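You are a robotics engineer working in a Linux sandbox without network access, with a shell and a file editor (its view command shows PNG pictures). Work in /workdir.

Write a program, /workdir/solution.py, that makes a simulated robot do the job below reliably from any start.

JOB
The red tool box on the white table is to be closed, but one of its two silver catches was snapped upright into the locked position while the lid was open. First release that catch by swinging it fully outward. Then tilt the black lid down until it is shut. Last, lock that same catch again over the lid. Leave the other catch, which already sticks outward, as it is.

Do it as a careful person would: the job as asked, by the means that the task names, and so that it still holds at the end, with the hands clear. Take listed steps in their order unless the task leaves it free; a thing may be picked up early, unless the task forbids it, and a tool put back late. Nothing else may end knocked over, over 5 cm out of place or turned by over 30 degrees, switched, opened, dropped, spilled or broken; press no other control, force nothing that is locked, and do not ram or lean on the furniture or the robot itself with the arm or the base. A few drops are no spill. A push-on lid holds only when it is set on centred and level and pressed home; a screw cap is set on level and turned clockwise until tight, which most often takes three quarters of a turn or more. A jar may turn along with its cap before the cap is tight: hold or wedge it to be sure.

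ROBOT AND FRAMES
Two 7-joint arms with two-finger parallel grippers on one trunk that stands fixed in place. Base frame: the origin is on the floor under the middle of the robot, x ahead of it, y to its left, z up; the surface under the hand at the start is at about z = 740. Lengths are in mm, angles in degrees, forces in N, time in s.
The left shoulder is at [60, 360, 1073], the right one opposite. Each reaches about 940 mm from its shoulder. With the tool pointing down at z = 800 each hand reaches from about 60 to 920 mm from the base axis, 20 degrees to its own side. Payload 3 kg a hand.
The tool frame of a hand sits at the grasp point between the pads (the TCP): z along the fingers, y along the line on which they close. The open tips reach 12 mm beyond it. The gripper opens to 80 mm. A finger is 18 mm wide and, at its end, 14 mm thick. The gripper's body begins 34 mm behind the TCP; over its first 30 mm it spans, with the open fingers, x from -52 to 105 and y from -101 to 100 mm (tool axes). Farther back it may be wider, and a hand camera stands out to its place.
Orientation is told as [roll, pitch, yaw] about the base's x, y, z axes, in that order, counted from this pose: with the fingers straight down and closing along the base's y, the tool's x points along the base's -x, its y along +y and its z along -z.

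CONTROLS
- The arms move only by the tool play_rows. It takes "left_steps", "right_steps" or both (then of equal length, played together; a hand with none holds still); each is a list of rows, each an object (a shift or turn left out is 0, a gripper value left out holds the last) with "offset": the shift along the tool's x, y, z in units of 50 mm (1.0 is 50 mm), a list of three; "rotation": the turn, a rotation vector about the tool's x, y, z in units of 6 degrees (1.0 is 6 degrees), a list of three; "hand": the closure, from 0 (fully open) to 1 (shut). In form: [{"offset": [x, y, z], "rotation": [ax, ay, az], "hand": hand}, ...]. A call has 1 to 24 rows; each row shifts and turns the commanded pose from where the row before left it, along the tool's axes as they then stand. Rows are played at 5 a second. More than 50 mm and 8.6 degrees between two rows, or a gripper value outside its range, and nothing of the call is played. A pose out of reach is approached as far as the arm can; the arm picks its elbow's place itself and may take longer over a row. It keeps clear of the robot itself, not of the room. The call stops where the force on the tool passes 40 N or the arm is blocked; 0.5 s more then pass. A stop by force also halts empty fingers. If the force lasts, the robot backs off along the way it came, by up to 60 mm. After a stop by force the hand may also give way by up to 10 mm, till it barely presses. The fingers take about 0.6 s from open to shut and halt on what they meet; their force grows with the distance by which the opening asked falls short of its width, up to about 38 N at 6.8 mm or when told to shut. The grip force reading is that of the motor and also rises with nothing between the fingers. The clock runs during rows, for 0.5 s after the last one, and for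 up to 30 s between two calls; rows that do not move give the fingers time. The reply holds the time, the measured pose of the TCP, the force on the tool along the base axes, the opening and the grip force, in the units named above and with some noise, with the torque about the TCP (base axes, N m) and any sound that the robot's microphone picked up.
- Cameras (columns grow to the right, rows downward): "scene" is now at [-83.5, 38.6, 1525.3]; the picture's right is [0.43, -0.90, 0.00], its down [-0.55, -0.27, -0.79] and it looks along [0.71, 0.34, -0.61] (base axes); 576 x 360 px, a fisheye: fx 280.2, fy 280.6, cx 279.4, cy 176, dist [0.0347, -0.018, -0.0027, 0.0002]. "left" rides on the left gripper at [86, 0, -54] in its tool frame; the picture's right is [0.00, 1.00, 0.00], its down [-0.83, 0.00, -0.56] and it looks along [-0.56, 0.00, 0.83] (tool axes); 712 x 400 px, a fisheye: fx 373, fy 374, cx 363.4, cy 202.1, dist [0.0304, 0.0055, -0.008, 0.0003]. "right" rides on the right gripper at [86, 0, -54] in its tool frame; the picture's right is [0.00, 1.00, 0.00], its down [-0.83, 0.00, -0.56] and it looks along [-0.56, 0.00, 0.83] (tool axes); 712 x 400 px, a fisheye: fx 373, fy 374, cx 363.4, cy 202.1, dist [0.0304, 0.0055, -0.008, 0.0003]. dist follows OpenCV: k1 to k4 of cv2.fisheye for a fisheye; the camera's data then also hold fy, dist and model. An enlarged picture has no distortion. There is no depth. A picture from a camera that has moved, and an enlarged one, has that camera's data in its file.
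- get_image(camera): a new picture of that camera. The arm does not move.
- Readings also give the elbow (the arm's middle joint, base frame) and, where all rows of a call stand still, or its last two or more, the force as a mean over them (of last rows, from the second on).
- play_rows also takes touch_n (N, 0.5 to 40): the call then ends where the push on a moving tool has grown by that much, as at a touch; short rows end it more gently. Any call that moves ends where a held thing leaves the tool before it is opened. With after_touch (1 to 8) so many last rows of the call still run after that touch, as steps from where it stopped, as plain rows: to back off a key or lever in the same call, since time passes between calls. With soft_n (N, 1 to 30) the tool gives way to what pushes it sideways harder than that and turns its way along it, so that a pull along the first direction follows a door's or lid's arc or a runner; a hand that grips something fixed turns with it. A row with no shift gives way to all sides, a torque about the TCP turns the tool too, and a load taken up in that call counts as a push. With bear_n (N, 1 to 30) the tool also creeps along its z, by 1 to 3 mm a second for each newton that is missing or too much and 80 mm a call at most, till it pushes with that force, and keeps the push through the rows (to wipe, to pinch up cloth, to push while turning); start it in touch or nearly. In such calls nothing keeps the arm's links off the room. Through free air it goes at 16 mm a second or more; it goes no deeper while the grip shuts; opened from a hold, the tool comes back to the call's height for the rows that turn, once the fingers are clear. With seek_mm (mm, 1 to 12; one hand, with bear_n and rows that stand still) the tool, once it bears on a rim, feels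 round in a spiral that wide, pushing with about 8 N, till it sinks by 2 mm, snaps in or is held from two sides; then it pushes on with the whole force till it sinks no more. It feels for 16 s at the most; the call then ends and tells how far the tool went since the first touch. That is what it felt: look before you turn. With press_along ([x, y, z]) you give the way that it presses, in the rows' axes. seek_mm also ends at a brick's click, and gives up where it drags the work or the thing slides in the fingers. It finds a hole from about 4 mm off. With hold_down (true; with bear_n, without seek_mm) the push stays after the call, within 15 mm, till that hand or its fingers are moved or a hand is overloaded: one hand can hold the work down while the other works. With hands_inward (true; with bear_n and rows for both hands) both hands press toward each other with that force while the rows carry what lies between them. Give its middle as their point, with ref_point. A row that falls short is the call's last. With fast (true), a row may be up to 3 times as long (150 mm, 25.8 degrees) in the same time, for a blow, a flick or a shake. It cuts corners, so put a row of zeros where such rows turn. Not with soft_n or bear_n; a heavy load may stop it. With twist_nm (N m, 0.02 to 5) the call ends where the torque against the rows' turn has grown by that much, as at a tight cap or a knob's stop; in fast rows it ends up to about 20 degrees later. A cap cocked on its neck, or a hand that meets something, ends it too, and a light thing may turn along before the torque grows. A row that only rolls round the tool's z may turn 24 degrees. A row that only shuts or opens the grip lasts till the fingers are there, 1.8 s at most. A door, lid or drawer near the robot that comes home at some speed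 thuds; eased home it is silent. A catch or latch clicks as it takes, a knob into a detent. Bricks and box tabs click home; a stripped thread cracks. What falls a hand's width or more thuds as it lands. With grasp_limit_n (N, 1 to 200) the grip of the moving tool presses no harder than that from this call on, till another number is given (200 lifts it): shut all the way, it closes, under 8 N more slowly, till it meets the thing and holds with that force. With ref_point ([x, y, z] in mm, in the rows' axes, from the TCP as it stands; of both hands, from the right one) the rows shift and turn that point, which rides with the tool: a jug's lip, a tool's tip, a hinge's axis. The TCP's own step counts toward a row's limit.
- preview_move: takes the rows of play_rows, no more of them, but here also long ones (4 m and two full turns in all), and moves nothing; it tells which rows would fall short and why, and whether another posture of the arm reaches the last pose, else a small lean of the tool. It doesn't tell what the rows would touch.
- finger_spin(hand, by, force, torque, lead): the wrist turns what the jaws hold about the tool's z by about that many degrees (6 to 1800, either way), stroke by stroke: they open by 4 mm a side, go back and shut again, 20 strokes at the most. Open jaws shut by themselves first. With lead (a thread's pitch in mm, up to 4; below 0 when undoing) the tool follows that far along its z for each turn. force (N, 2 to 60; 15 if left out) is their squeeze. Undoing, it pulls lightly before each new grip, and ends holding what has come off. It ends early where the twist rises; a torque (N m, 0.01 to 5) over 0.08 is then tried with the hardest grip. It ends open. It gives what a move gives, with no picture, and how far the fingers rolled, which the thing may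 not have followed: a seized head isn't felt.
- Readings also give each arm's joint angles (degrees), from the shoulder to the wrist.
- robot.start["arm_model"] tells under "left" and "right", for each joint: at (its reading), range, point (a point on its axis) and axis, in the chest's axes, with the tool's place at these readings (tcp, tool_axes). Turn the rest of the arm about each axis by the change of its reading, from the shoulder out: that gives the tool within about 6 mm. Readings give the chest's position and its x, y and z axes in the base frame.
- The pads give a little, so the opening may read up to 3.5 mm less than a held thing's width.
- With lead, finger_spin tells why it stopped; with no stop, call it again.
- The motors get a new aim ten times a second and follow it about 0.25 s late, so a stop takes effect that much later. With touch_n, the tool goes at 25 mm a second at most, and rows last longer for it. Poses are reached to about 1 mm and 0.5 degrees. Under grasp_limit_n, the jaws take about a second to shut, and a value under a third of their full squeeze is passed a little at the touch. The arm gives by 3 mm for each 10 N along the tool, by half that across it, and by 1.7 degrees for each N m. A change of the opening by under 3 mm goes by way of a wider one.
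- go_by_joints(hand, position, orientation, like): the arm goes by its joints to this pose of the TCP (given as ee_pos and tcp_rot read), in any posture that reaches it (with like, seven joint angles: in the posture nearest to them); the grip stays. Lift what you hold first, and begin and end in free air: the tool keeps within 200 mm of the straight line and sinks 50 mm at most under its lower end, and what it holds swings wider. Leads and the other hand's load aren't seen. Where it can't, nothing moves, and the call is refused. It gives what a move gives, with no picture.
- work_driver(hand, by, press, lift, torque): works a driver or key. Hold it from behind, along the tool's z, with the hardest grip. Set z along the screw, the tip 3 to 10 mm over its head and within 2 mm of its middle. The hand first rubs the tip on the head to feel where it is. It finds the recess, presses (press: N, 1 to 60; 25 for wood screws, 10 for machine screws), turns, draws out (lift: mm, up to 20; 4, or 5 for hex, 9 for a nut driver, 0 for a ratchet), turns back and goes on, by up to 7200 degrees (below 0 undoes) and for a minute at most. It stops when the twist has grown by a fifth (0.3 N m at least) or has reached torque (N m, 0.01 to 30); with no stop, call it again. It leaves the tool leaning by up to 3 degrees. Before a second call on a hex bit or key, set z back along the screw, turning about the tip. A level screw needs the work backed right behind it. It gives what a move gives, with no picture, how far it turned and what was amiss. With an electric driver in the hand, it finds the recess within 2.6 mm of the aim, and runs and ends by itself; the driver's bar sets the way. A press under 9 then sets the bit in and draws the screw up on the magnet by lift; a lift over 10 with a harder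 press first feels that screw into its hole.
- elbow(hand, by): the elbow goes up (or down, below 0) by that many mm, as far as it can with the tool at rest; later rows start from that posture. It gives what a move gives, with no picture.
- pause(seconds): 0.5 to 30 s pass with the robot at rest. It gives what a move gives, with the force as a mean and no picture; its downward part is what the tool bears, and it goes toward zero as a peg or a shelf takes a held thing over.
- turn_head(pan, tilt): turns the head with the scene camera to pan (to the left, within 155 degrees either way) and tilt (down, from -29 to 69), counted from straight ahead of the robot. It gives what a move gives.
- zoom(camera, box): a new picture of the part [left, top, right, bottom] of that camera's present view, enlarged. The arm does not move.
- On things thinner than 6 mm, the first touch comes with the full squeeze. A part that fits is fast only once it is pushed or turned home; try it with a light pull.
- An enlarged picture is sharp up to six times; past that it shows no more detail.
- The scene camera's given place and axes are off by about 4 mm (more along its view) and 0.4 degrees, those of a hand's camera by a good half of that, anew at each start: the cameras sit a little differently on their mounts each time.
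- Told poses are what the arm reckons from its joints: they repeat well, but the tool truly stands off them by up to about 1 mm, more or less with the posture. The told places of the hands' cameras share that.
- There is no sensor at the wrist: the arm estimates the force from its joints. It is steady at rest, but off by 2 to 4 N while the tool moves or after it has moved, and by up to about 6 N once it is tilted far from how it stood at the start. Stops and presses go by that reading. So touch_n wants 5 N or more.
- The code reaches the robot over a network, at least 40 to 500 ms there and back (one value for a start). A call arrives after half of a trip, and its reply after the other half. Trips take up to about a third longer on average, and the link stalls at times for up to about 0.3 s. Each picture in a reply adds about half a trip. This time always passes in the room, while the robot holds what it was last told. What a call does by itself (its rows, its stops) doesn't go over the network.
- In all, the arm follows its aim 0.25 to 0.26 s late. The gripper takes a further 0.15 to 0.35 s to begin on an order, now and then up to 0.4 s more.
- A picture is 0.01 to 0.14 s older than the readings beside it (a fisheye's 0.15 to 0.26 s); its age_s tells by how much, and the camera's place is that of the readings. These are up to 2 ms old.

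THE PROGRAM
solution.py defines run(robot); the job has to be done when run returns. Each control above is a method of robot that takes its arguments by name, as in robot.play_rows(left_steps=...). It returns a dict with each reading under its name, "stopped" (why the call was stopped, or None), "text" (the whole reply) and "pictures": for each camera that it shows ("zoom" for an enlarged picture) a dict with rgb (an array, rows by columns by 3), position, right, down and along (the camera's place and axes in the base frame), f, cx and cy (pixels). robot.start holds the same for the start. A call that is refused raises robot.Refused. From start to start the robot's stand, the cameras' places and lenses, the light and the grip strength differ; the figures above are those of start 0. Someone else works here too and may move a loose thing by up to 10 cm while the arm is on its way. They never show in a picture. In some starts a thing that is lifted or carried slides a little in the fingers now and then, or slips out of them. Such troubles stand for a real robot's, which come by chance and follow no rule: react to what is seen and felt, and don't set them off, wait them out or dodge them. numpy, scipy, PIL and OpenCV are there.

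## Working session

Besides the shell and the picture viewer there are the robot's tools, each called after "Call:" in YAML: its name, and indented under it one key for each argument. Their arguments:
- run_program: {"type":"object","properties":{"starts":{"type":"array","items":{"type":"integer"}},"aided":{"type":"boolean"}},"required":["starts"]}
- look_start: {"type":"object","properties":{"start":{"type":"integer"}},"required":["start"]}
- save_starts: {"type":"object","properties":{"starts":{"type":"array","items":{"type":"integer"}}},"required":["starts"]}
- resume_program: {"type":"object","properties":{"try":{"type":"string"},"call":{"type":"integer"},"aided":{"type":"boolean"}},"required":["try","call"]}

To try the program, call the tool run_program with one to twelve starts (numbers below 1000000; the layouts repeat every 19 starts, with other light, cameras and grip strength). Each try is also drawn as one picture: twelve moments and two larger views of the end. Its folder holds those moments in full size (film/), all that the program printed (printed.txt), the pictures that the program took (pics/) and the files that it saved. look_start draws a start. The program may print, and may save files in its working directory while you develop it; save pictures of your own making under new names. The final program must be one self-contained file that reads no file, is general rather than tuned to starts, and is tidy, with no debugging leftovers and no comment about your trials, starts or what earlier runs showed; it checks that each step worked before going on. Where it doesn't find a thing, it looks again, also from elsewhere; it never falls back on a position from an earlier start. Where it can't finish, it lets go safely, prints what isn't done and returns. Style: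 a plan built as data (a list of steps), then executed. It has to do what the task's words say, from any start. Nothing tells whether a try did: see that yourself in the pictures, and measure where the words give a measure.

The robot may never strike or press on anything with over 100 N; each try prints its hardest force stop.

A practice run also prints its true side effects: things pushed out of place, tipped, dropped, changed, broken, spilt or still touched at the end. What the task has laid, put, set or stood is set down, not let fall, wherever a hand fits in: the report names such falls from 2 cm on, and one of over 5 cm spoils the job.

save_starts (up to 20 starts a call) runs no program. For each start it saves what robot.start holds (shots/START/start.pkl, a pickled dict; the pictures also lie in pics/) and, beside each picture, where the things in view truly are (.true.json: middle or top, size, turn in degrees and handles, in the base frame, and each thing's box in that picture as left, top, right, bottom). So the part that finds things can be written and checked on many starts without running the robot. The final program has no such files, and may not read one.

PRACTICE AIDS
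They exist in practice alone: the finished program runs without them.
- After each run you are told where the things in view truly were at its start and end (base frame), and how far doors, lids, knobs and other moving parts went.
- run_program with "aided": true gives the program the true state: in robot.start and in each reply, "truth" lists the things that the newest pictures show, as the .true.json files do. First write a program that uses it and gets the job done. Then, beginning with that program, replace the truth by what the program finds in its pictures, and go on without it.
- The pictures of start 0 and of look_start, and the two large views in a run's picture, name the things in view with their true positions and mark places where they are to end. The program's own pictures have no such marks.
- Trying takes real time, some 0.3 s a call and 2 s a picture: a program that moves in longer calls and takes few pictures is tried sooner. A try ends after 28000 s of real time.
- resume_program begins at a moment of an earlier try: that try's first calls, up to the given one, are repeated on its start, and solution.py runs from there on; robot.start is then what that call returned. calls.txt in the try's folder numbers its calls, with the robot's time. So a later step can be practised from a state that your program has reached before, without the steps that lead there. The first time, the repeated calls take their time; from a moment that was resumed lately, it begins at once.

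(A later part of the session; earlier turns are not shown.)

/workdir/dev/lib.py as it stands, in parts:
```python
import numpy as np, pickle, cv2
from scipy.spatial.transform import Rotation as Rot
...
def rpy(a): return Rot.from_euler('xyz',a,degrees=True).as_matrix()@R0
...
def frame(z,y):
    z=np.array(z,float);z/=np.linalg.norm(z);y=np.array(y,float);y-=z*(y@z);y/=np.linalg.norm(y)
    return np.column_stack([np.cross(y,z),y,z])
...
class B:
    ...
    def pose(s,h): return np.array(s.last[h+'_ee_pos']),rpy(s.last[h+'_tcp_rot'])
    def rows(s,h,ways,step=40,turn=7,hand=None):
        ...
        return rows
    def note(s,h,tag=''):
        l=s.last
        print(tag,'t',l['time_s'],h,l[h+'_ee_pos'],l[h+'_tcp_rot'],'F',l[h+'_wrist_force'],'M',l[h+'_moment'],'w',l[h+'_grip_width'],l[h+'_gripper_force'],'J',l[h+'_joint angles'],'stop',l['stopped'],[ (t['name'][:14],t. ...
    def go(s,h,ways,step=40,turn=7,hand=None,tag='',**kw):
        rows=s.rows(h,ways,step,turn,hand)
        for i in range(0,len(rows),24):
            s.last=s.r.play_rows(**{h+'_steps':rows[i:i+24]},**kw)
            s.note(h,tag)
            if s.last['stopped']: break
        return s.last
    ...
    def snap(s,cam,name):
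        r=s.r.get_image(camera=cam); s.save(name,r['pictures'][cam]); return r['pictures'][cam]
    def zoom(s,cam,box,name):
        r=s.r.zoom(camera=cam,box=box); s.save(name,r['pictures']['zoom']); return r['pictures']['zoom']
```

View /workdir/dev/v.png

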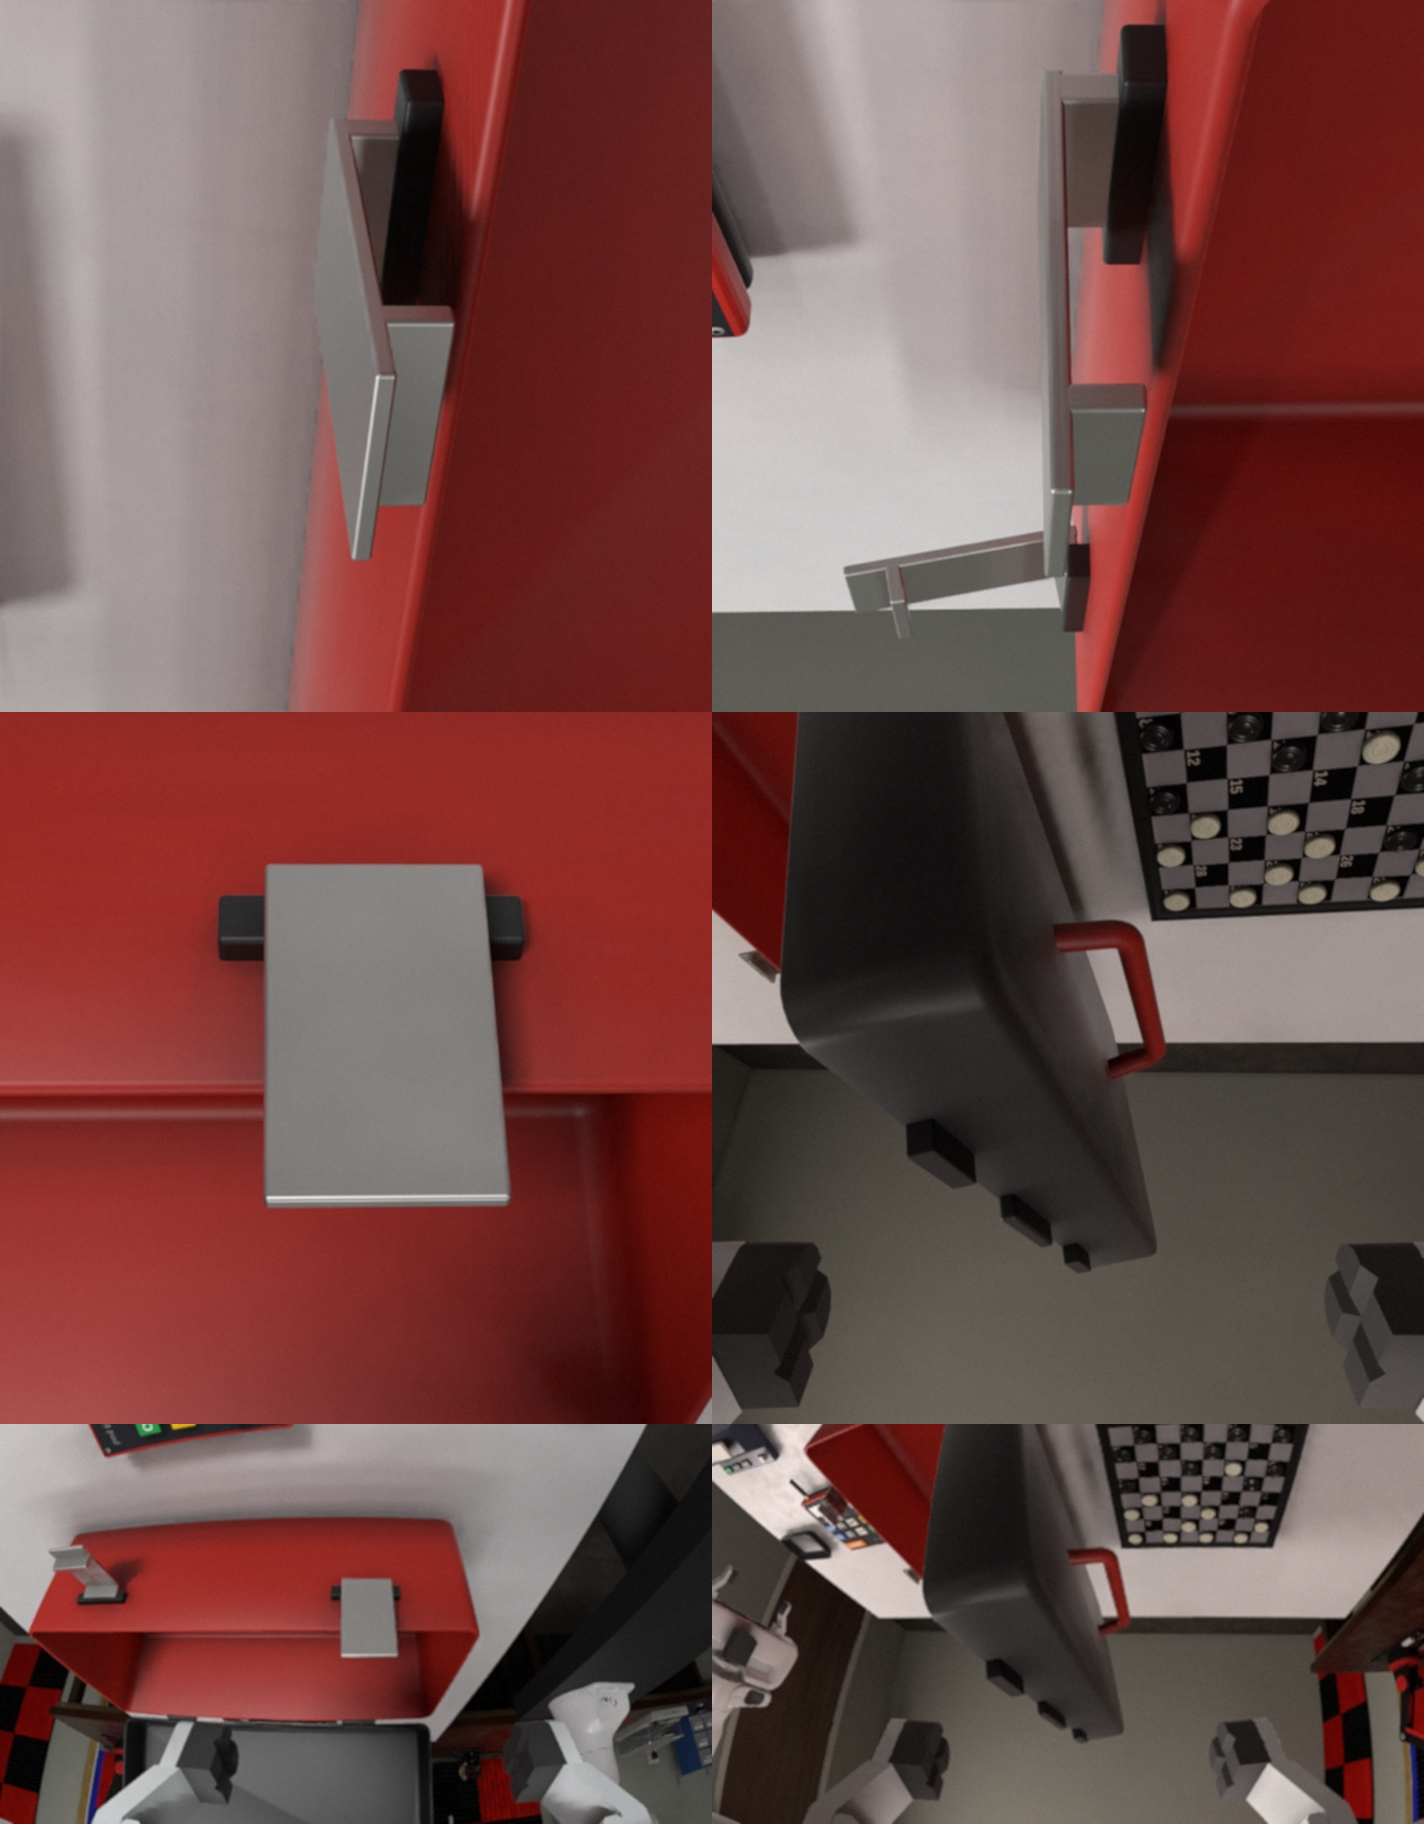

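```bash
cd /workdir; cat > dev/cam.py <<'E'
import numpy as np, pickle, json
from PIL import Image
def load(f):
    if f.endswith('.pkl'): return pickle.load(open(f,'rb'))
    f=f[:-4] if f.endswith('.png') else f
    d=json.load(open(f+'.json')); d['rgb']=np.array(Image.open(f+'.png').convert('RGB')); return d
def axes(p): return np.array([p['right'],p['down'],p['along']],float)
def project(p,X):
    c=(np.atleast_2d(X)-p['position'])@axes(p).T
    if p.get('model')=='fisheye':
        r=np.hypot(c[:,0],c[:,1])+1e-9;t=np.arctan2(r,c[:,2]);k=p['dist']
        s=t*(1+k[0]*t**2+k[1]*t**4+k[2]*t**6+k[3]*t**8)/r
    else: s=1/c[:,2]
    return np.column_stack([p['cx']+p['f']*s*c[:,0],p['cy']+p.get('fy',p['f'])*s*c[:,1]])
def rays(p,uv):
    uv=np.atleast_2d(uv).astype(float)
    x=(uv[:,0]-p['cx'])/p['f'];y=(uv[:,1]-p['cy'])/p.get('fy',p['f'])
    if p.get('model')=='fisheye':
        d=np.hypot(x,y)+1e-9;t=d.copy();k=p['dist']
        for _ in range(8): t=d/(1+k[0]*t**2+k[1]*t**4+k[2]*t**6+k[3]*t**8)
        c=np.column_stack([np.sin(t)*x/d,np.sin(t)*y/d,np.cos(t)])
    else: c=np.column_stack([x,y,np.ones_like(x)]);c/=np.linalg.norm(c,axis=1)[:,None]
    return c@axes(p)
def tri(*obs):
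    A=np.zeros((3,3));b=np.zeros(3)
    for p,uv in obs:
        d=rays(p,uv)[0];M=np.eye(3)-np.outer(d,d);A+=M;b+=M@p['position']
    X=np.linalg.solve(A,b)
    return X.round(1),[np.linalg.norm(project(p,X)[0]-uv).round(1) for p,uv in obs]
def hit(p,uv,ax,val):
    d=rays(p,uv)[0];o=np.array(p['position']);return (o+d*(val-o[ax])/d[ax]).round(1)
E
cat > dev/t1.py <<'E'
from cam import *
D='../runs/002_start2/'
a,b,c,d=[load(D+n+'z.pkl') for n in 'abcd']
print('top near outer',tri((a,(378,376)),(b,(341,490)),(c,(509,485))))
print('top near inner',tri((a,(395,376)),(b,(360,490)),(c,(509,494))))
print('top far outer',tri((a,(353,558)),(c,(267,485))))
print('bottom near outer',tri((a,(331,119)),(b,(334,72)),(c,(482,153))))
x0=570
for n,uv in dict(to=(341,490),ti=(360,490),hook_t0=(358,402),hook_t1=(433,402),hook_b1=(431,386),bot=(334,72),armb=(402,76),armt=(402,102)).items(): print(n,hit(b,uv,0,x0))
for n,uv in dict(to=(378,376),ti=(395,376),hook_t0=(388,321),hook_t1=(452,322),hook_b1=(452,307),bot=(331,119),armb=(398,121),armt=(398,137)).items(): print(n,hit(a,uv,0,x0))
print('other')
for n,uv in dict(tip=(133,568),hook=(195,637),hb=(180,568),root=(330,532)).items(): print(n,hit(b,uv,0,794))
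print('rim',hit(c,(100,372),2,864),hit(c,(100,380),2,864),hit(c,(650,372),2,864),hit(c,(650,382),2,864))
print('rim',hit(a,(510,0),2,864),hit(a,(526,0),2,864),hit(a,(395,700),2,864),hit(a,(404,700),2,864))
# lid
P=np.array([700,56,864.]);t=np.radians(105);u=np.array([0,-np.cos(t),np.sin(t)]);n=np.array([0,np.sin(t),np.cos(t)])
def L(X): X=X-P;return np.round([X[0],X@u,X@n],1)
l=load('../shots/13/pics/000_left.png');l4=load('../shots/4/pics/000_left.png')
for X in (630,635,640): print('handle',X,L(hit(d,(418,222),0,X)),L(hit(d,(345,226),0,X)),L(hit(d,(438,342),0,1400-X)))
print('keeper',[L(hit(d,uv,0,570)) for uv in [(195,412),(220,408),(222,444),(196,443)]])
print('tab',[L(hit(d,uv,0,670)) for uv in [(288,487),(303,483),(303,508),(289,510)]])
for X in (500,510,520):print('corner',X,[L(hit(d,uv,0,X)) for uv in [(70,280),(268,262),(84,0),(260,0)]])
E
cd dev; python3 t1.py
```

```text
top near outer (array([ 568.3, -167.8,  892.5]), [np.float64(9.0), np.float64(3.8), np.float64(10.5)])
top near inner (array([ 568.1, -165.5,  892.8]), [np.float64(9.2), np.float64(3.7), np.float64(10.0)])
top far outer (array([ 603.7, -167.9,  892.2]), [np.float64(8.6), np.float64(8.7)])
bottom near outer (array([ 568.5, -168. ,  830.5]), [np.float64(7.1), np.float64(6.9), np.float64(12.1)])
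to [ 570.  -167.3  892.2]
ti [ 570.  -165.   892.2]
hook_t0 [ 570.  -165.   880.4]
hook_t1 [ 570.  -155.4  880.4]
hook_b1 [ 570.  -155.6  878.2]
bot [ 570.  -167.3  830.2]
armb [ 570.  -157.8  830.8]
armt [ 570.  -157.9  835.1]
to [ 570.  -167.3  892.4]
ti [ 570.  -165.   892.4]
hook_t0 [ 570.  -164.5  881. ]
hook_t1 [ 570.  -155.6  881.1]
hook_b1 [ 570.  -155.1  877.8]
bot [ 570.  -167.5  830. ]
armb [ 570.  -156.6  830.1]
armt [ 570.  -157.2  834.9]
other
tip [ 794.  -214.9  831.8]
hook [ 794.  -198.2  850.5]
hb [ 794.  -202.5  831.9]
root [ 794.  -162.9  822.3]
rim [ 630.  -155.7  864. ] [ 630.2 -153.2  864. ] [ 540.5 -155.5  864. ] [ 539.9 -152.3  864. ]
rim [ 529.8 -150.7  864. ] [ 529.7 -148.6  864. ] [ 676.2 -149.6  864. ] [ 676.3 -147.8  864. ]
handle 630 [-70.  111.9  90.3] [-70.  103.2  56.3] [ 70.  104.9  84.7]
handle 635 [-65.  108.2  90.3] [-65.   99.3  55.6] [ 65.  107.4  84.8]
handle 640 [-60.  104.3  90.4] [-60.   95.3  54.9] [ 60.  109.9  84.9]
keeper [array([-130. ,  209.5,    3.6]), array([-130. ,  210.1,   12.5]), array([-130. ,  222.8,   12.6]), array([-130. ,  220.4,    3.6])]
tab [array([-30. , 210.6,   3. ]), array([-30. , 210.2,  10.5]), array([-30. , 221.7,   9.1]), array([-30. , 221.3,   2.4])]
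corner 500 [array([-200. ,  199.8,    3.7]), array([-200. ,  209.9,   54.7]), array([-200. ,   89.2,    2.3]), array([-200. ,  117.2,   60.6])]
corner 510 [array([-190. ,  191.3,   -3.4]), array([-190. ,  202.4,   51.8]), array([-190. ,   71.6,   -5. ]), array([-190. ,  101.9,   58.2])]
corner 520 [array([-180. ,  183. ,  -10.6]), array([-180. ,  194.9,   48.9]), array([-180. ,   54.1,  -12.3]), array([-180. ,   86.7,   55.8])]
```

```bash
cd /workdir; python3 - <<'E'
import re
s=open('dev/lib.py').read()
a=s.index("    def note(");b=s.index("    def go(")
s=s[:a]+'''    def note(s,h,tag=''):
        l=s.last
        tr={t['name']:t for t in l.get('truth',[])}
        ang=[(n[:5]+n[-4:],tr[n].get('now')) for n in ('left tool box catch','tool box lid','right tool box catch') if n in tr]
        extra=[x for x in l['text'].split('\\n') if not re.match(r'(left|right|chest|head|time_s)',x)]
        print(tag,'t',l['time_s'],l[h+'_ee_pos'],l[h+'_tcp_rot'],'F',l[h+'_wrist_force'],'w',l[h+'_grip_width'],'stop',l['stopped'],ang,tr.get('tool box',{}).get('centre',''),extra or '')
'''+s[b:]
s=s.replace('import numpy as np, pickle, cv2','import numpy as np, pickle, cv2, re')
s+='''
def thing(r,n):
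    return [t for t in r['truth'] if t['name']==n][0]
def tilt(t,sgn=1):
    t=np.radians(t); return frame([0,np.sin(t),-np.cos(t)],[sgn,0,0])
'''
open('dev/lib.py','w').write(s)
E
cat > dev/e2.py <<'E'
def run(robot):
    b=B(robot)
    P=np.array(thing(robot.start,'left tool box catch')['pivot']);H=np.array(thing(robot.start,'tool box lid')['pivot'])
    V=rpy([0,0,0])
    b.go('right',[(P+[0,25,130],V)],hand=1.0,tag='above')
    print([t for t in b.last['truth'] if t['name']=='tool box'])
    b.snap('right','a')
    b.go('right',[(P+[0,25,50],V)],step=15,tag='behind')
    for y in (15,10,5,0,-5,-10,-20,-30,-38):
        b.go('right',[(P+[0,y,50],V)],step=3,tag='sweep')
    b.snap('right','b')
    for z in (40,32,26,22,20,18,16):
        b.go('right',[(P+[0,-42,z],V)],step=3,tag='down',touch_n=8)
        if b.last['stopped']: break
    b.snap('right','c')
    b.go('right',[(P+[0,-42,100],V),(P+[-50,-200,250],V)],tag='up')
    b.snap('right','d')
    def lidpt(t,r,n):
        t=np.radians(t);return H+[0,-r*np.cos(t)+n*np.sin(t),r*np.sin(t)+n*np.cos(t)]
    b.go('left',[(lidpt(105,200,85)+[-50,0,120],V),(lidpt(105,200,85)+[-50,0,10],V)],hand=1.0,tag='lid')
    for t in (100,95,90,85,80,75,70,60):
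        b.go('left',[(lidpt(t,200,69)+[-50,0,10],V)],step=5,tag='lid%d'%t)
        b.last=robot.pause(seconds=1);b.note('left')
    b.snap('left','e')
    b.go('left',[(b.pose('left')[0]+[0,0,100],V)])
E
cat dev/lib.py dev/e2.py > solution.py
```

```text
(no output)
```

Call:
run_program:
  starts: [2]
  aided: true

```text
start 2: the program ran to its end; ended at 54 s after 41 calls; force stops 0; side effects: none; picture: runs/003_start2/film.png
truly, at the start (base frame, mm): left tool box catch middle [588.0, -168.0, 865.0], turned to 0.0 degrees (shut 0.0, open 80.0); tool box lid middle [700.0, 125.0, 959.0], turned to 105.0 degrees (shut 0.0, open 105.0); game clock rocker middle [455.0, -437.0, 800.0], turned to -5.0 degrees (shut -5.0, open 5.0)
truly, at the end (base frame, mm): left tool box catch middle [588.0, -191.0, 829.0], turned to 80.0 degrees (shut 0.0, open 80.0); tool box lid middle [700.0, -53.0, 907.0], turned to -0.0 degrees (shut 0.0, open 105.0); game clock rocker middle [455.0, -437.0, 800.0], turned to -5.0 degrees (shut -5.0, open 5.0); game clock power switch middle [527.0, -382.0, 762.0], slid to 12.0 (shut 0.0, open 12.0); game clock time button middle [521.0, -440.0, 760.0], slid to -0.0 (shut 0.0, open 2.0); game clock middle [484.0, -441.0, 766.0], turned 82.0 degrees; game clock reset button middle [517.0, -471.0, 760.0], slid to -0.0 (shut 0.0, open 2.0); button pad power switch middle [674.0, -271.0, 770.0], slid to 12.0 (shut 0.0, open 12.0); game clock start button middle [512.0, -503.0, 760.0], slid to -0.0 (shut 0.0, open 2.0); elbow plus button middle [718.0, -344.0, 768.0], slid to -0.0 (shut 0.0, open 2.0); shoulder plus button middle [720.0, -376.0, 768.0], slid to -0.0 (shut 0.0, open 2.0); up button middle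 [716.0, -312.0, 768.0], slid to -0.0 (shut 0.0, open 2.0); save button middle [714.0, -276.0, 768.0], slid to -0.0 (shut 0.0, open 2.0); button pad middle [695.0, -326.0, 753.0], turned 93.0 degrees; elbow minus button middle [745.0, -343.0, 768.0], slid to -0.0 (shut 0.0, open 2.0); shoulder minus button middle [747.0, -375.0, 768.0], slid to -0.0 (shut 0.0, open 2.0)
truly, parts that move: left tool box catch turns from 0 (shut) to 80 (open) degrees: 0 at the start, 0 to 80 on the way, 80 at the end; tool box lid turns from 0 (shut) to 105 (open) degrees: 105 at the start, -0 to 105 on the way, -0 at the end; game clock rocker turns from -5 (shut) to 5 (open) degrees: -5 at the start, -5 to -5 on the way, -5 at the end; button pad power switch slides from 0 (shut) to 12 (open) mm: 12 at the start, 12 to 12 on the way, 12 at the end; right tool box catch turns from 0 (shut) to 80 (open) degrees: 80 at the start, 80 to 80 on the way, 80 at the end; save button slides from 0 (shut) to 2 (open) mm: -0 at the start, -0 to -0 on the way, -0 at the end; go button slides from 0 (shut) to 2 (open) mm: -0 at the start, -0 to -0 on the way, -0 at the end; up button slides from 0 (shut) to 2 (open) mm: -0 at the start, -0 to -0 on the way, -0 at the end
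[650.3, 159.7, 1059.2] [0.0, 0.3, 0.2] F [-0.2, 2.6, 2.4] w 0.0 stop None [('left atch', 80.0), ('tool  lid', 100.1)]  
 t 31.0 [650.3, 159.7, 1059.1] [0.0, 0.3, 0.2] F [-0.1, 2.6, 2.2] w 0.0 stop None [('left atch', 80.0), ('tool  lid', 100.1)]  
lid95 t 32.4 [650.0, 141.3, 1066.7] [0.0, -0.1, 0.2] F [1.4, 1.9, 1.2] w 0.0 stop None [('left atch', 80.0), ('tool  lid', 94.8)]  
 t 34.0 [650.0, 141.4, 1066.6] [0.0, -0.1, 0.2] F [1.1, 1.6, 0.8] w 0.0 stop None [('left atch', 80.0), ('tool  lid', 94.8)]  
lid90 t 35.4 [650.1, 125.2, 1074.2] [0.0, -0.1, -0.2] F [0.6, 0.6, -0.1] w 0.0 stop None [('left atch', 80.0), ('tool  lid', 90.3)] [700.0, -53.0, 801.0] 
 t 37.0 [650.1, 125.4, 1074.1] [0.0, -0.1, -0.2] F [0.7, 0.8, 0.0] w 0.0 stop None [('left atch', 80.0), ('tool  lid', 90.4)] [700.0, -53.0, 801.0] 
lid85 t 38.4 [649.7, 106.5, 1079.2] [0.0, -0.1, -0.2] F [0.5, 1.1, 1.6] w 0.0 stop None [('left atch', 80.0), ('tool  lid', 85.0)] [700.0, -53.0, 801.0] 
 t 40.0 [649.7, 106.6, 1079.2] [0.0, -0.1, -0.2] F [0.6, 0.9, 0.7] w 0.0 stop None [('left atch', 80.0), ('tool  lid', 85.0)] [700.0, -53.0, 801.0] 
lid80 t 41.5 [650.4, 89.8, 1082.7] [0.1, 0.3, 0.1] F [0.4, -0.1, 0.3] w 0.0 stop None [('left atch', 80.0), ('tool  lid', 80.3)] [700.0, -53.0, 801.0] 
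 t 43.1 [650.4, 89.6, 1082.8] [0.1, 0.3, 0.1] F [0.1, 0.0, 0.3] w 0.0 stop None [('left atch', 80.0), ('tool  lid', 80.3)] [700.0, -53.0, 801.0] 
lid75 t 44.5 [650.5, 70.7, 1085.6] [0.1, -0.3, 0.1] F [0.2, -0.5, -0.1] w 0.0 stop None [('left atch', 80.0), ('tool  lid', 75.2)] [700.0, -53.0, 801.0] 
 t 46.1 [650.5, 70.9, 1085.6] [0.0, -0.3, 0.1] F [0.8, -0.4, 0.1] w 0.0 stop None [('left atch', 80.0), ('tool  lid', 75.2)] [700.0, -53.0, 801.0] 
lid70 t 47.5 [649.4, 52.1, 1085.9] [0.1, 0.2, 0.1] F [1.3, -0.1, -0.2] w 0.0 stop None [('left atch', 80.0), ('tool  lid', 70.1)] [700.0, -53.0, 801.0] 
 t 49.1 [649.6, 52.3, 1085.9] [0.0, 0.2, 0.1] F [1.3, 0.1, -0.8] w 0.0 stop None [('left atch', 80.0), ('tool  lid', 70.1)] [700.0, -53.0, 801.0] 
lid60 t 51.4 [649.8, 15.8, 1081.3] [0.1, 0.2, 0.1] F [1.4, -0.6, 0.1] w 0.0 stop None [('left atch', 80.0), ('tool  lid', -0.0), ('rightatch', 80.0)] [700.0, -53.0, 801.0] ['heard: thud']
 t 53.0 [649.8, 15.6, 1081.2] [0.0, 0.2, 0.1] F [1.3, -0.8, -0.6] w 0.0 stop None [('left atch', 80.0), ('tool  lid', -0.0), ('rightatch', 80.0)] [700.0, -53.0, 801.0] 
 t 54.4 [649.0, 16.2, 1181.6] [0.0, -0.3, 0.1] F [-0.3, -0.3, -0.2] w 0.0 stop None [('left atch', 80.0), ('tool  lid', -0.0)]
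```

```bash
cd /workdir; head -24 runs/003_start2/printed.txt | cut -c1-260
```

```text
above t 2.6 [588.2, -133.0, 961.7] [-0.2, 0.3, 0.0] F [0.1, -0.5, -0.3] w 0.0 stop None [('left atch', 0.0), ('tool  lid', 105.0), ('rightatch', 80.0)] [700.0, -53.0, 801.0] 
[{'name': 'tool box', 'centre': [700.0, -53.0, 801.0], 'size': [400.0, 214.0, 123.0], 'yaw': 0.0, 'tilt': 0, 'foot_top_z': [740.0, 863.0]}]
behind t 4.6 [588.4, -132.8, 884.1] [-0.1, -0.1, 0.0] F [-1.3, -1.1, -0.3] w 0.0 stop None [('left atch', 0.0), ('tool  lid', 105.0), ('rightatch', 80.0)] [700.0, -53.0, 801.0] 
sweep t 6.0 [588.0, -143.3, 882.4] [0.4, -0.2, 0.0] F [-1.7, -1.4, -0.2] w 0.0 stop None [('left atch', 0.0), ('tool  lid', 105.0), ('rightatch', 80.0)] [700.0, -53.0, 801.0] 
sweep t 7.0 [587.6, -146.4, 882.7] [-0.1, -0.2, 0.1] F [-0.9, 1.7, -3.1] w 0.0 stop None [('left atch', 2.4), ('tool  lid', 105.0), ('rightatch', 80.0)] [700.0, -53.0, 801.0] 
sweep t 8.2 [588.1, -154.5, 883.5] [-0.1, 0.3, 0.0] F [-1.4, -0.6, 0.1] w 0.0 stop None [('left atch', 13.0), ('tool  lid', 105.0), ('rightatch', 80.0)] [700.0, -53.0, 801.0] 
sweep t 9.2 [588.2, -157.5, 882.6] [-0.1, -0.2, 0.1] F [-0.5, -1.3, 1.0] w 0.0 stop None [('left atch', 17.2), ('tool  lid', 105.0), ('rightatch', 80.0)] [700.0, -53.0, 801.0] 
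sweep t 10.4 [588.4, -162.9, 883.6] [0.0, 0.2, -0.4] F [-0.6, -0.6, 0.4] w 0.0 stop None [('left atch', 25.0), ('tool  lid', 105.0), ('rightatch', 80.0)] [700.0, -53.0, 801.0] 
sweep t 11.4 [588.2, -168.2, 882.7] [0.0, 0.1, 0.2] F [0.3, 0.2, -1.0] w 0.0 stop None [('left atch', 32.0), ('tool  lid', 105.0), ('rightatch', 80.0)] [700.0, -53.0, 801.0] 
sweep t 12.8 [587.4, -177.9, 883.0] [0.0, 0.1, 0.2] F [-0.1, 1.0, -0.5] w 0.0 stop None [('left atch', 40.3), ('tool  lid', 105.0), ('rightatch', 80.0)] [700.0, -53.0, 801.0] 
sweep t 14.2 [587.6, -187.4, 883.4] [0.0, -0.4, -0.3] F [-1.1, -0.1, 0.0] w 0.0 stop None [('left atch', 40.3), ('tool  lid', 105.0), ('rightatch', 80.0)] [700.0, -53.0, 801.0] 
sweep t 15.6 [588.1, -196.5, 882.2] [0.0, 0.2, 0.3] F [0.2, -0.3, 0.1] w 0.0 stop None [('left atch', 43.5), ('tool  lid', 105.0), ('rightatch', 80.0)] [700.0, -53.0, 801.0] 
down t 17.2 [587.9, -200.6, 873.8] [-0.1, 0.2, -0.2] F [-0.7, -0.1, 1.0] w 0.0 stop None [('left atch', 54.4), ('tool  lid', 105.0), ('rightatch', 80.0)] [700.0, -53.0, 801.0] 
down t 18.4 [587.7, -199.5, 864.2] [-0.1, -0.3, -0.2] F [-0.6, 0.3, -0.2] w 0.0 stop None [('left atch', 67.9), ('tool  lid', 105.0), ('rightatch', 80.0)] [700.0, -53.0, 801.0] 
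down t 19.4 [587.7, -200.1, 859.6] [0.5, -0.3, 0.2] F [-0.7, 1.4, 0.2] w 0.0 stop None [('left atch', 73.5), ('tool  lid', 105.0), ('rightatch', 80.0)] [700.0, -53.0, 801.0] 
down t 20.4 [588.7, -200.7, 855.5] [-0.1, 0.1, 0.3] F [-0.5, 1.1, 0.6] w 0.0 stop None [('left atch', 78.2), ('tool  lid', 105.0), ('rightatch', 80.0)] [700.0, -53.0, 801.0] 
down t 21.2 [588.1, -199.4, 854.0] [-0.1, 0.0, -0.2] F [1.1, -0.1, 2.3] w 0.0 stop None [('left atch', 80.0), ('tool  lid', 105.0), ('rightatch', 80.0)] [700.0, -53.0, 801.0] 
down t 22.6 [588.0, -199.3, 854.0] [-0.1, 0.1, -0.2] F [-0.1, 0.5, 1.8] w 0.0 stop stopped in row 2 (right hand): the force on the tool changed by as much as was asked; the commanded pose now lies on the row's line, as far along as the tool got [('left atch', 
up t 25.0 [538.2, -358.0, 1082.4] [0.0, 0.0, -0.2] F [1.1, 0.2, -0.8] w 0.0 stop None [('left atch', 80.0), ('tool  lid', 105.0)]  
lid t 27.3 [649.2, 189.3, 1045.6] [0.0, -0.2, -0.2] F [-0.2, 0.2, 1.2] w 0.0 stop None [('left atch', 80.0), ('tool  lid', 105.0)]  
lid100 t 29.4 [650.3, 159.7, 1059.2] [0.0, 0.3, 0.2] F [-0.2, 2.6, 2.4] w 0.0 stop None [('left atch', 80.0), ('tool  lid', 100.1)]  
 t 31.0 [650.3, 159.7, 1059.1] [0.0, 0.3, 0.2] F [-0.1, 2.6, 2.2] w 0.0 stop None [('left atch', 80.0), ('tool  lid', 100.1)]  
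lid95 t 32.4 [650.0, 141.3, 1066.7] [0.0, -0.1, 0.2] F [1.4, 1.9, 1.2] w 0.0 stop None [('left atch', 80.0), ('tool  lid', 94.8)]  
 t 34.0 [650.0, 141.4, 1066.6] [0.0, -0.1, 0.2] F [1.1, 1.6, 0.8] w 0.0 stop None [('left atch', 80.0), ('tool  lid', 94.8)]  
```

View /workdir/runs/003_start2/film.png

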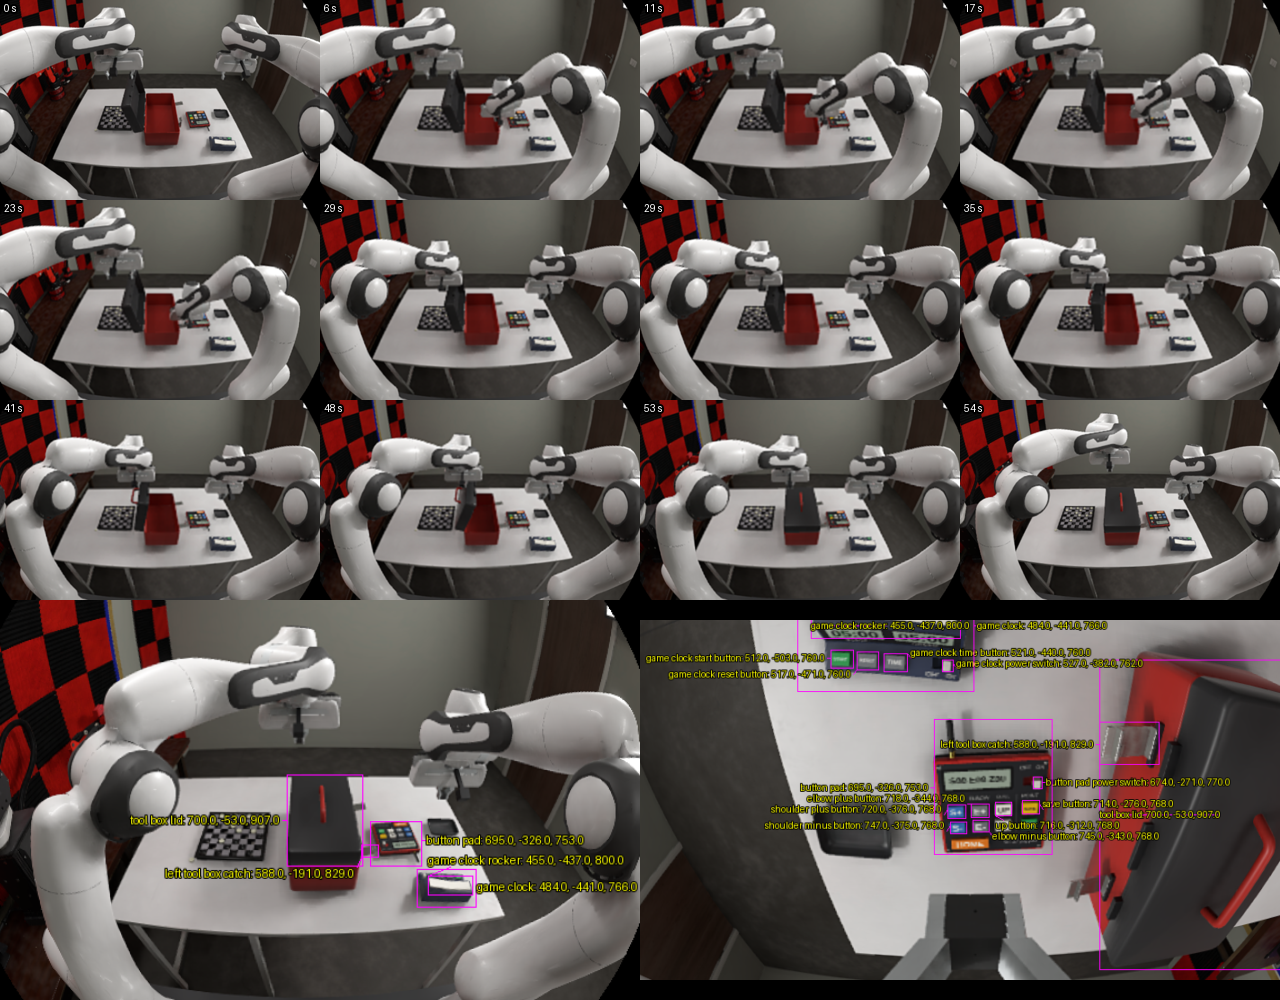

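```bash
cd /workdir; cat > dev/e3.py <<'E'
def run(robot):
    b=B(robot)
    P=np.array(thing(robot.start,'left tool box catch')['pivot']);H=np.array(thing(robot.start,'tool box lid')['pivot'])
    V=rpy([0,0,0])
    def J(h): print('    J',b.last[h+'_joint angles'],b.last[h+'_elbow'])
    def lidpt(t,r,n,x=0):
        t=np.radians(t);return H+[x,-r*np.cos(t)+n*np.sin(t),r*np.sin(t)+n*np.cos(t)]
    b.go('right',[(P+[0,25,130],V)],hand=1.0,tag='above');J('right')
    b.go('right',[(P+[0,25,52],V)],step=15,tag='behind')
    b.go('right',[(P+[0,-20,52],V),(P+[0,-42,36],V)],step=4,tag='sweep')
    b.go('right',[(P+[0,-42,12],V)],step=3,tag='down',touch_n=6)
    b.go('right',[(P+[0,-42,100],V),(P+[-20,-180,170],V)],tag='up');J('right')
    ways=[(P+[0,-170,110],tilt(70))]
    r=robot.preview_move(right_steps=b.rows('right',ways,1000,1000));print({k:v for k,v in r.items()})
    b.go('right',ways,tag='look');J('right')
    b.snap('right','look1')
    # lid
    def hold(t,tau,n=80):
        t_=np.radians(tau);return (lidpt(t,109,n,-25),frame([0,np.sin(t_),-np.cos(t_)],[0,np.cos(t_),np.sin(t_)]))
    p,R=hold(105,-85)
    ways=[(p-R[:,2]*110+[0,0,130],frame([0,-1,-1],[0,1,-1])),(p-R[:,2]*90,R)]
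    r=robot.preview_move(left_steps=b.rows('left',ways,1000,1000));print(r['text'])
    b.go('left',ways,tag='prehandle',hand=0.4);J('left')
    b.snap('left','handle');b.zoom('left',[160,0,560,400],'handlez')
    b.go('left',[(p,R)],step=10,tag='at',touch_n=8);J('left')
    b.last=robot.play_rows(left_steps=[{'hand':1.0}],grasp_limit_n=15);b.note('left','grip')
    b.snap('left','held')
    for t0,t1 in ((105,80),(80,55),(55,30),(30,8)):
        b.go('left',[hold(t,-15-70*t/105) for t in np.linspace(t0,t1,9)[1:]],tag='arc%d'%t1);J('left')
    b.go('left',[hold(t,-15-70*t/105) for t in np.linspace(8,-3,9)[1:]],tag='home',touch_n=8);J('left')
    b.last=robot.play_rows(left_steps=[{'hand':0.4}]);b.note('left','open')
    p,R=b.pose('left')
    b.go('left',[(p-R[:,2]*60,R),(p+[-100,150,200],V)],tag='away')
    b.snap('left','shut')
    b.snap('right','look2')
    # lock
    R=tilt(55)
    def corner(y,z): return (P+[0,y,z]-9*R[:,0]-12*R[:,2],R)
    b.go('right',[corner(-85,30),corner(-75,-18)],step=20,tag='out');J('right')
    b.go('right',[corner(-49,-18)],step=5,tag='under',touch_n=6);J('right')
    def on(t,a,n=12.5):
        t=np.radians(t);return corner(-a*np.sin(t)-n*np.cos(t),a*np.cos(t)-n*np.sin(t))
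    for t in (80,65,50,35,20,10):
        b.go('right',[on(t,47)],step=4,tag='lift%d'%t)
    J('right')
    b.go('right',[on(-10,47)],step=2,tag='lock',touch_n=10)
    p,R=b.pose('right')
    b.go('right',[(p-R[:,2]*40,R),(P+[0,-170,110],tilt(70))],tag='away')
    b.snap('right','look3')
E
cat dev/lib.py dev/e3.py > solution.py
```

```text
(no output)
```

Call:
run_program:
  starts: [0]
  aided: true

```text
start 0: the program ran to its end; ended at 68 s after 35 calls; force stops 0; side effects: none; picture: runs/004_start0/film.png
truly, at the start (base frame, mm): left tool box catch middle [688.0, -68.0, 865.0], turned to 0.0 degrees (shut 0.0, open 80.0); tool box lid middle [800.0, 225.0, 959.0], turned to 105.0 degrees (shut 0.0, open 105.0); game clock rocker middle [555.0, -337.0, 800.0], turned to -5.0 degrees (shut -5.0, open 5.0)
truly, at the end (base frame, mm): left tool box catch middle [685.0, -58.0, 865.0], turned to 0.0 degrees (shut 0.0, open 80.0); tool box lid middle [801.0, 52.0, 907.0], turned to -0.0 degrees (shut 0.0, open 105.0); game clock power switch middle [627.0, -282.0, 762.0], slid to 12.0 (shut 0.0, open 12.0); button pad power switch middle [774.0, -171.0, 770.0], slid to 12.0 (shut 0.0, open 12.0); up button middle [816.0, -212.0, 768.0], slid to -0.0 (shut 0.0, open 2.0); elbow plus button middle [818.0, -244.0, 768.0], slid to -0.0 (shut 0.0, open 2.0); save button middle [814.0, -176.0, 768.0], slid to -0.0 (shut 0.0, open 2.0); game clock rocker middle [555.0, -337.0, 800.0], turned to -5.0 degrees (shut -5.0, open 5.0); game clock time button middle [621.0, -340.0, 760.0], slid to -0.0 (shut 0.0, open 2.0); shoulder plus button middle [820.0, -276.0, 768.0], slid to -0.0 (shut 0.0, open 2.0); button pad middle [795.0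, -226.0, 753.0], turned 93.0 degrees; down button middle [843.0, -211.0, 768.0], slid to -0.0 (shut 0.0, open 2.0); elbow minus button middle [845.0, -243.0, 768.0], slid to -0.0 (shut 0.0, open 2.0); go button middle [841.0, -175.0, 768.0], slid to -0.0 (shut 0.0, open 2.0); game clock middle [584.0, -341.0, 766.0], turned 82.0 degrees; shoulder minus button middle [847.0, -275.0, 768.0], slid to -0.0 (shut 0.0, open 2.0)
truly, parts that move: left tool box catch turns from 0 (shut) to 80 (open) degrees: 0 at the start, 0 to 80 on the way, 0 at the end; tool box lid turns from 0 (shut) to 105 (open) degrees: 105 at the start, -0 to 105 on the way, -0 at the end; game clock rocker turns from -5 (shut) to 5 (open) degrees: -5 at the start, -5 to -5 on the way, -5 at the end; right tool box catch turns from 0 (shut) to 80 (open) degrees: 80 at the start, 80 to 80 on the way, 80 at the end; save button slides from 0 (shut) to 2 (open) mm: -0 at the start, -0 to -0 on the way, -0 at the end; go button slides from 0 (shut) to 2 (open) mm: -0 at the start, -0 to -0 on the way, -0 at the end; up button slides from 0 (shut) to 2 (open) mm: -0 at the start, -0 to -0 on the way, -0 at the end; down button slides from 0 (shut) to 2 (open) mm: -0 at the start, -0 to -0 on the way, -0 at the end
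d in row 6 (left hand): the force on the tool changed by as much as was asked; the commanded pose now lies on the row's line, as far along as the tool got"]
    J [26.6, 47.8, -9.4, 66.9, 25.1, 62.3, 9.2] [324.1, 242.8, 1225.1]
open t 44.6 [774.7, 48.5, 947.4] [-16.2, 0.0, -0.1] F [-0.2, 0.7, -0.4] w 48.3 stop None [('left atch', 80.0), ('tool  lid', -0.0), ('rightatch', 80.0)] [800.0, 39.0, 801.0] ['heard: thud']
away t 48.0 [676.3, 199.8, 1148.9] [0.2, -0.2, -0.4] F [-1.1, -0.1, -0.1] w 48.3 stop None [('left atch', 80.0), ('tool  lid', -0.0)]  
out t 51.2 [688.5, -148.2, 815.5] [0.1, 54.9, -90.1] F [-0.4, 1.0, -0.2] w 0.0 stop None [('left atch', 80.0), ('tool  lid', -0.0)] [800.0, 39.0, 801.0] 
    J [-1.7, 44.1, 11.5, 100.5, 66.0, 52.5, 45.9] [338.0, -351.9, 1244.0]
under t 53.1 [687.1, -121.4, 813.5] [0.0, 54.9, -89.7] F [-1.2, 0.0, -0.1] w 0.0 stop None [('left atch', 80.0), ('tool  lid', -0.0), ('rightatch', 80.0)] [800.0, 39.0, 801.0] 
    J [0.1, 44.9, 12.5, 99.5, 66.5, 50.9, 46.8] [339.9, -342.1, 1239.9]
lift80 t 54.7 [688.0, -121.7, 828.4] [-0.2, 55.2, -90.2] F [-1.2, 2.1, -0.5] w 0.0 stop None [('left atch', 67.8), ('tool  lid', -0.0), ('rightatch', 80.0)] [800.0, 39.0, 801.0] 
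lift65 t 56.2 [687.8, -120.6, 841.0] [-0.2, 55.2, -90.2] F [-0.9, 1.4, -1.0] w 0.0 stop None [('left atch', 57.0), ('tool  lid', -0.0), ('rightatch', 80.0)] [800.0, 39.0, 801.0] 
lift50 t 57.8 [688.6, -117.4, 852.8] [0.2, 54.7, -89.9] F [-1.2, 1.1, -0.2] w 0.0 stop None [('left atch', 42.1), ('tool  lid', -0.0), ('rightatch', 80.0)] [800.0, 39.0, 801.0] 
lift35 t 59.5 [687.6, -109.3, 863.6] [-0.1, 55.1, -90.2] F [-0.3, 1.7, -0.7] w 0.0 stop None [('left atch', 22.7), ('tool  lid', -0.0), ('rightatch', 80.0)] [800.0, 39.0, 801.0] 
lift20 t 61.0 [688.0, -101.6, 872.7] [-0.1, 55.2, -90.2] F [-1.3, 0.4, 0.0] w 0.0 stop None [('left atch', 9.3), ('tool  lid', -0.0), ('rightatch', 80.0)] [800.0, 39.0, 801.0] 
lift10 t 62.4 [688.6, -94.9, 876.1] [0.2, 54.6, -89.5] F [-2.5, -3.5, -1.9] w 0.0 stop None [('left atch', -0.0), ('tool  lid', -0.0), ('rightatch', 80.0)] [800.0, 39.0, 801.0] ['heard: click']
    J [1.8, 38.3, 13.2, 101.3, 65.4, 51.1, 52.9] [318.0, -333.0, 1271.1]
lock t 65.1 [687.2, -76.5, 881.3] [-0.2, 55.0, -90.0] F [-0.7, -1.9, -1.7] w 0.0 stop None [('left atch', -0.0), ('tool  lid', -0.0), ('rightatch', 80.0)] [801.0, 53.0, 801.0] 
away t 67.0 [687.2, -226.3, 943.2] [1.3, 70.0, -88.9] F [-1.2, 2.3, 0.5] w 0.0 stop None [('left atch', 0.0), ('tool  lid', -0.0)]
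```

```bash
cd /workdir; head -30 runs/004_start0/printed.txt | sed -e 's/the commanded pose.*got//g' -e 's/the force on the tool changed by as much as was asked/TOUCH/g' | cut -c1-420; ls runs/004_start0/pics | grep png
```

```text
above t 2.5 [688.1, -32.9, 963.4] [0.1, -0.1, -0.1] F [0.6, -0.4, 0.0] w 0.0 stop None [('left atch', 0.0), ('tool  lid', 105.0), ('rightatch', 80.0)] [800.0, 47.0, 801.0] 
    J [20.1, 34.5, 9.4, 85.4, -6.1, 60.5, 30.9] [286.0, -263.0, 1287.0]
behind t 4.6 [688.9, -33.5, 885.0] [-0.1, 0.2, -0.1] F [1.1, 0.3, 1.1] w 0.0 stop None [('left atch', 0.0), ('tool  lid', 105.0), ('rightatch', 80.0)] [800.0, 47.0, 801.0] 
sweep t 9.2 [687.4, -100.0, 868.3] [0.1, 0.0, 0.3] F [0.5, -0.7, 1.0] w 0.0 stop None [('left atch', 62.6), ('tool  lid', 105.0), ('rightatch', 80.0)] [800.0, 47.0, 801.0] 
down t 11.5 [688.2, -99.7, 853.8] [0.0, 0.0, 0.3] F [0.7, -0.7, 1.9] w 0.0 stop stopped in row 8 (right hand): TOUCH; "]
up t 13.4 [666.4, -237.0, 1003.0] [0.2, -0.1, -0.1] F [0.4, -0.2, 1.1] w 0.0 stop None [('left atch', 80.0), ('tool  lid', 105.0)]  
    J [5.8, 15.8, 6.1, 108.1, -1.8, 56.1, 12.8] [223.1, -335.3, 1355.0]
{'stopped': None, 'text': 'every row is in reach', 'every row is in reach': '', 'truth': [{'name': 'left tool box catch', 'centre': [688.0, -91.0, 829.0], 'handles': [[688.0, -113.0, 831.0]], 'moves': 'turns', 'axis': [1.0, 0.0, 0.0], 'pivot': [688.0, -58.0, 833.0], 'now': 80.0, 'shut_open': [0.0, 80.0]}, {'name': 'tool box lid', 'centre': [800.0, 225.0, 959.0], 'handles': [[800.0, 218.0, 1073.0]], 'moves': 'turns', 
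look t 17.8 [688.5, -229.0, 942.1] [-0.3, 69.7, -90.5] F [-1.9, 2.2, -1.1] w 0.0 stop None [('left atch', 80.0), ('tool  lid', 105.0)]  
    J [-13.6, 33.6, 11.2, 103.3, 68.3, 74.0, 46.2] [298.8, -401.1, 1290.9]
every row is in reach
prehandle t 22.2 [774.8, 351.5, 956.8] [-85.0, 0.0, -0.1] F [1.3, -2.0, -3.8] w 48.0 stop None [('left atch', 80.0), ('tool  lid', 105.0)]  
    J [-21.4, 56.9, 7.8, 68.1, 70.6, 97.5, -35.8] [352.2, 463.1, 1176.7]
at t 27.3 [774.5, 261.5, 948.8] [-84.9, 0.1, -0.1] F [0.0, 0.0, -5.5] w 48.0 stop None [('left atch', 80.0), ('tool  lid', 105.0)]  
    J [-16.2, 53.7, 10.9, 75.4, 73.1, 89.2, -38.2] [354.9, 429.9, 1194.9]
grip t 30.3 [774.7, 260.3, 947.5] [-85.1, 0.0, -0.2] F [0.3, -4.0, -4.9] w 13.8 stop None [('left atch', 80.0), ('tool  lid', 102.8)]  
arc80 t 33.0 [775.3, 215.5, 985.8] [-68.4, 0.1, 0.0] F [0.8, -3.5, -12.2] w 13.4 stop None [('left atch', 80.0), ('tool  lid', 75.8)]  
    J [-6.6, 42.9, 5.4, 80.8, 67.2, 78.3, -31.6] [333.9, 383.8, 1248.1]
arc55 t 35.9 [775.4, 159.6, 999.4] [-51.8, 0.0, 0.2] F [-0.1, -2.0, -15.1] w 12.8 stop None [('left atch', 80.0), ('tool  lid', 50.5)] [800.0, 59.0, 803.0] 
    J [3.8, 38.2, 2.0, 81.4, 56.1, 67.7, -20.8] [319.9, 340.0, 1270.0]
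arc30 t 38.3 [775.4, 103.5, 987.6] [-34.9, -0.2, 0.3] F [-0.4, 0.7, -11.4] w 12.2 stop None [('left atch', 80.0), ('tool  lid', 28.0)] [800.0, 56.0, 804.0] 
    J [15.1, 39.4, -2.8, 77.8, 41.6, 60.9, -6.9] [316.2, 294.9, 1265.1]
arc8 t 40.6 [774.7, 57.8, 959.4] [-20.1, 0.1, 0.2] F [-0.7, 1.0, -8.0] w 11.2 stop None [('left atch', 80.0), ('tool  lid', 9.8)] [800.0, 41.0, 801.0] 
    J [24.5, 45.5, -8.0, 69.6, 28.4, 61.5, 6.4] [322.1, 253.2, 1235.8]
home t 42.6 [774.8, 48.6, 947.1] [-16.1, 0.1, -0.1] F [-0.7, -2.0, -4.4] w 0.0 stop stopped in row 6 (left hand): TOUCH; "]
    J [26.6, 47.8, -9.4, 66.9, 25.1, 62.3, 9.2] [324.1, 242.8, 1225.1]
open t 44.6 [774.7, 48.5, 947.4] [-16.2, 0.0, -0.1] F [-0.2, 0.7, -0.4] w 48.3 stop None [('left atch', 80.0), ('tool  lid', -0.0), ('rightatch', 80.0)] [800.0, 39.0, 801.0] ['heard: thud']
away t 48.0 [676.3, 199.8, 1148.9] [0.2, -0.2, -0.4] F [-1.1, -0.1, -0.1] w 48.3 stop None [('left atch', 80.0), ('tool  lid', -0.0)]  
out t 51.2 [688.5, -148.2, 815.5] [0.1, 54.9, -90.1] F [-0.4, 1.0, -0.2] w 0.0 stop None [('left atch', 80.0), ('tool  lid', -0.0)] [800.0, 39.0, 801.0] 
    J [-1.7, 44.1, 11.5, 100.5, 66.0, 52.5, 45.9] [338.0, -351.9, 1244.0]
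000_left.png
000_right.png
000_scene.png
010_right.png
013_left.png
014_zoom.png
019_left.png
030_left.png
031_right.png
045_right.png
```

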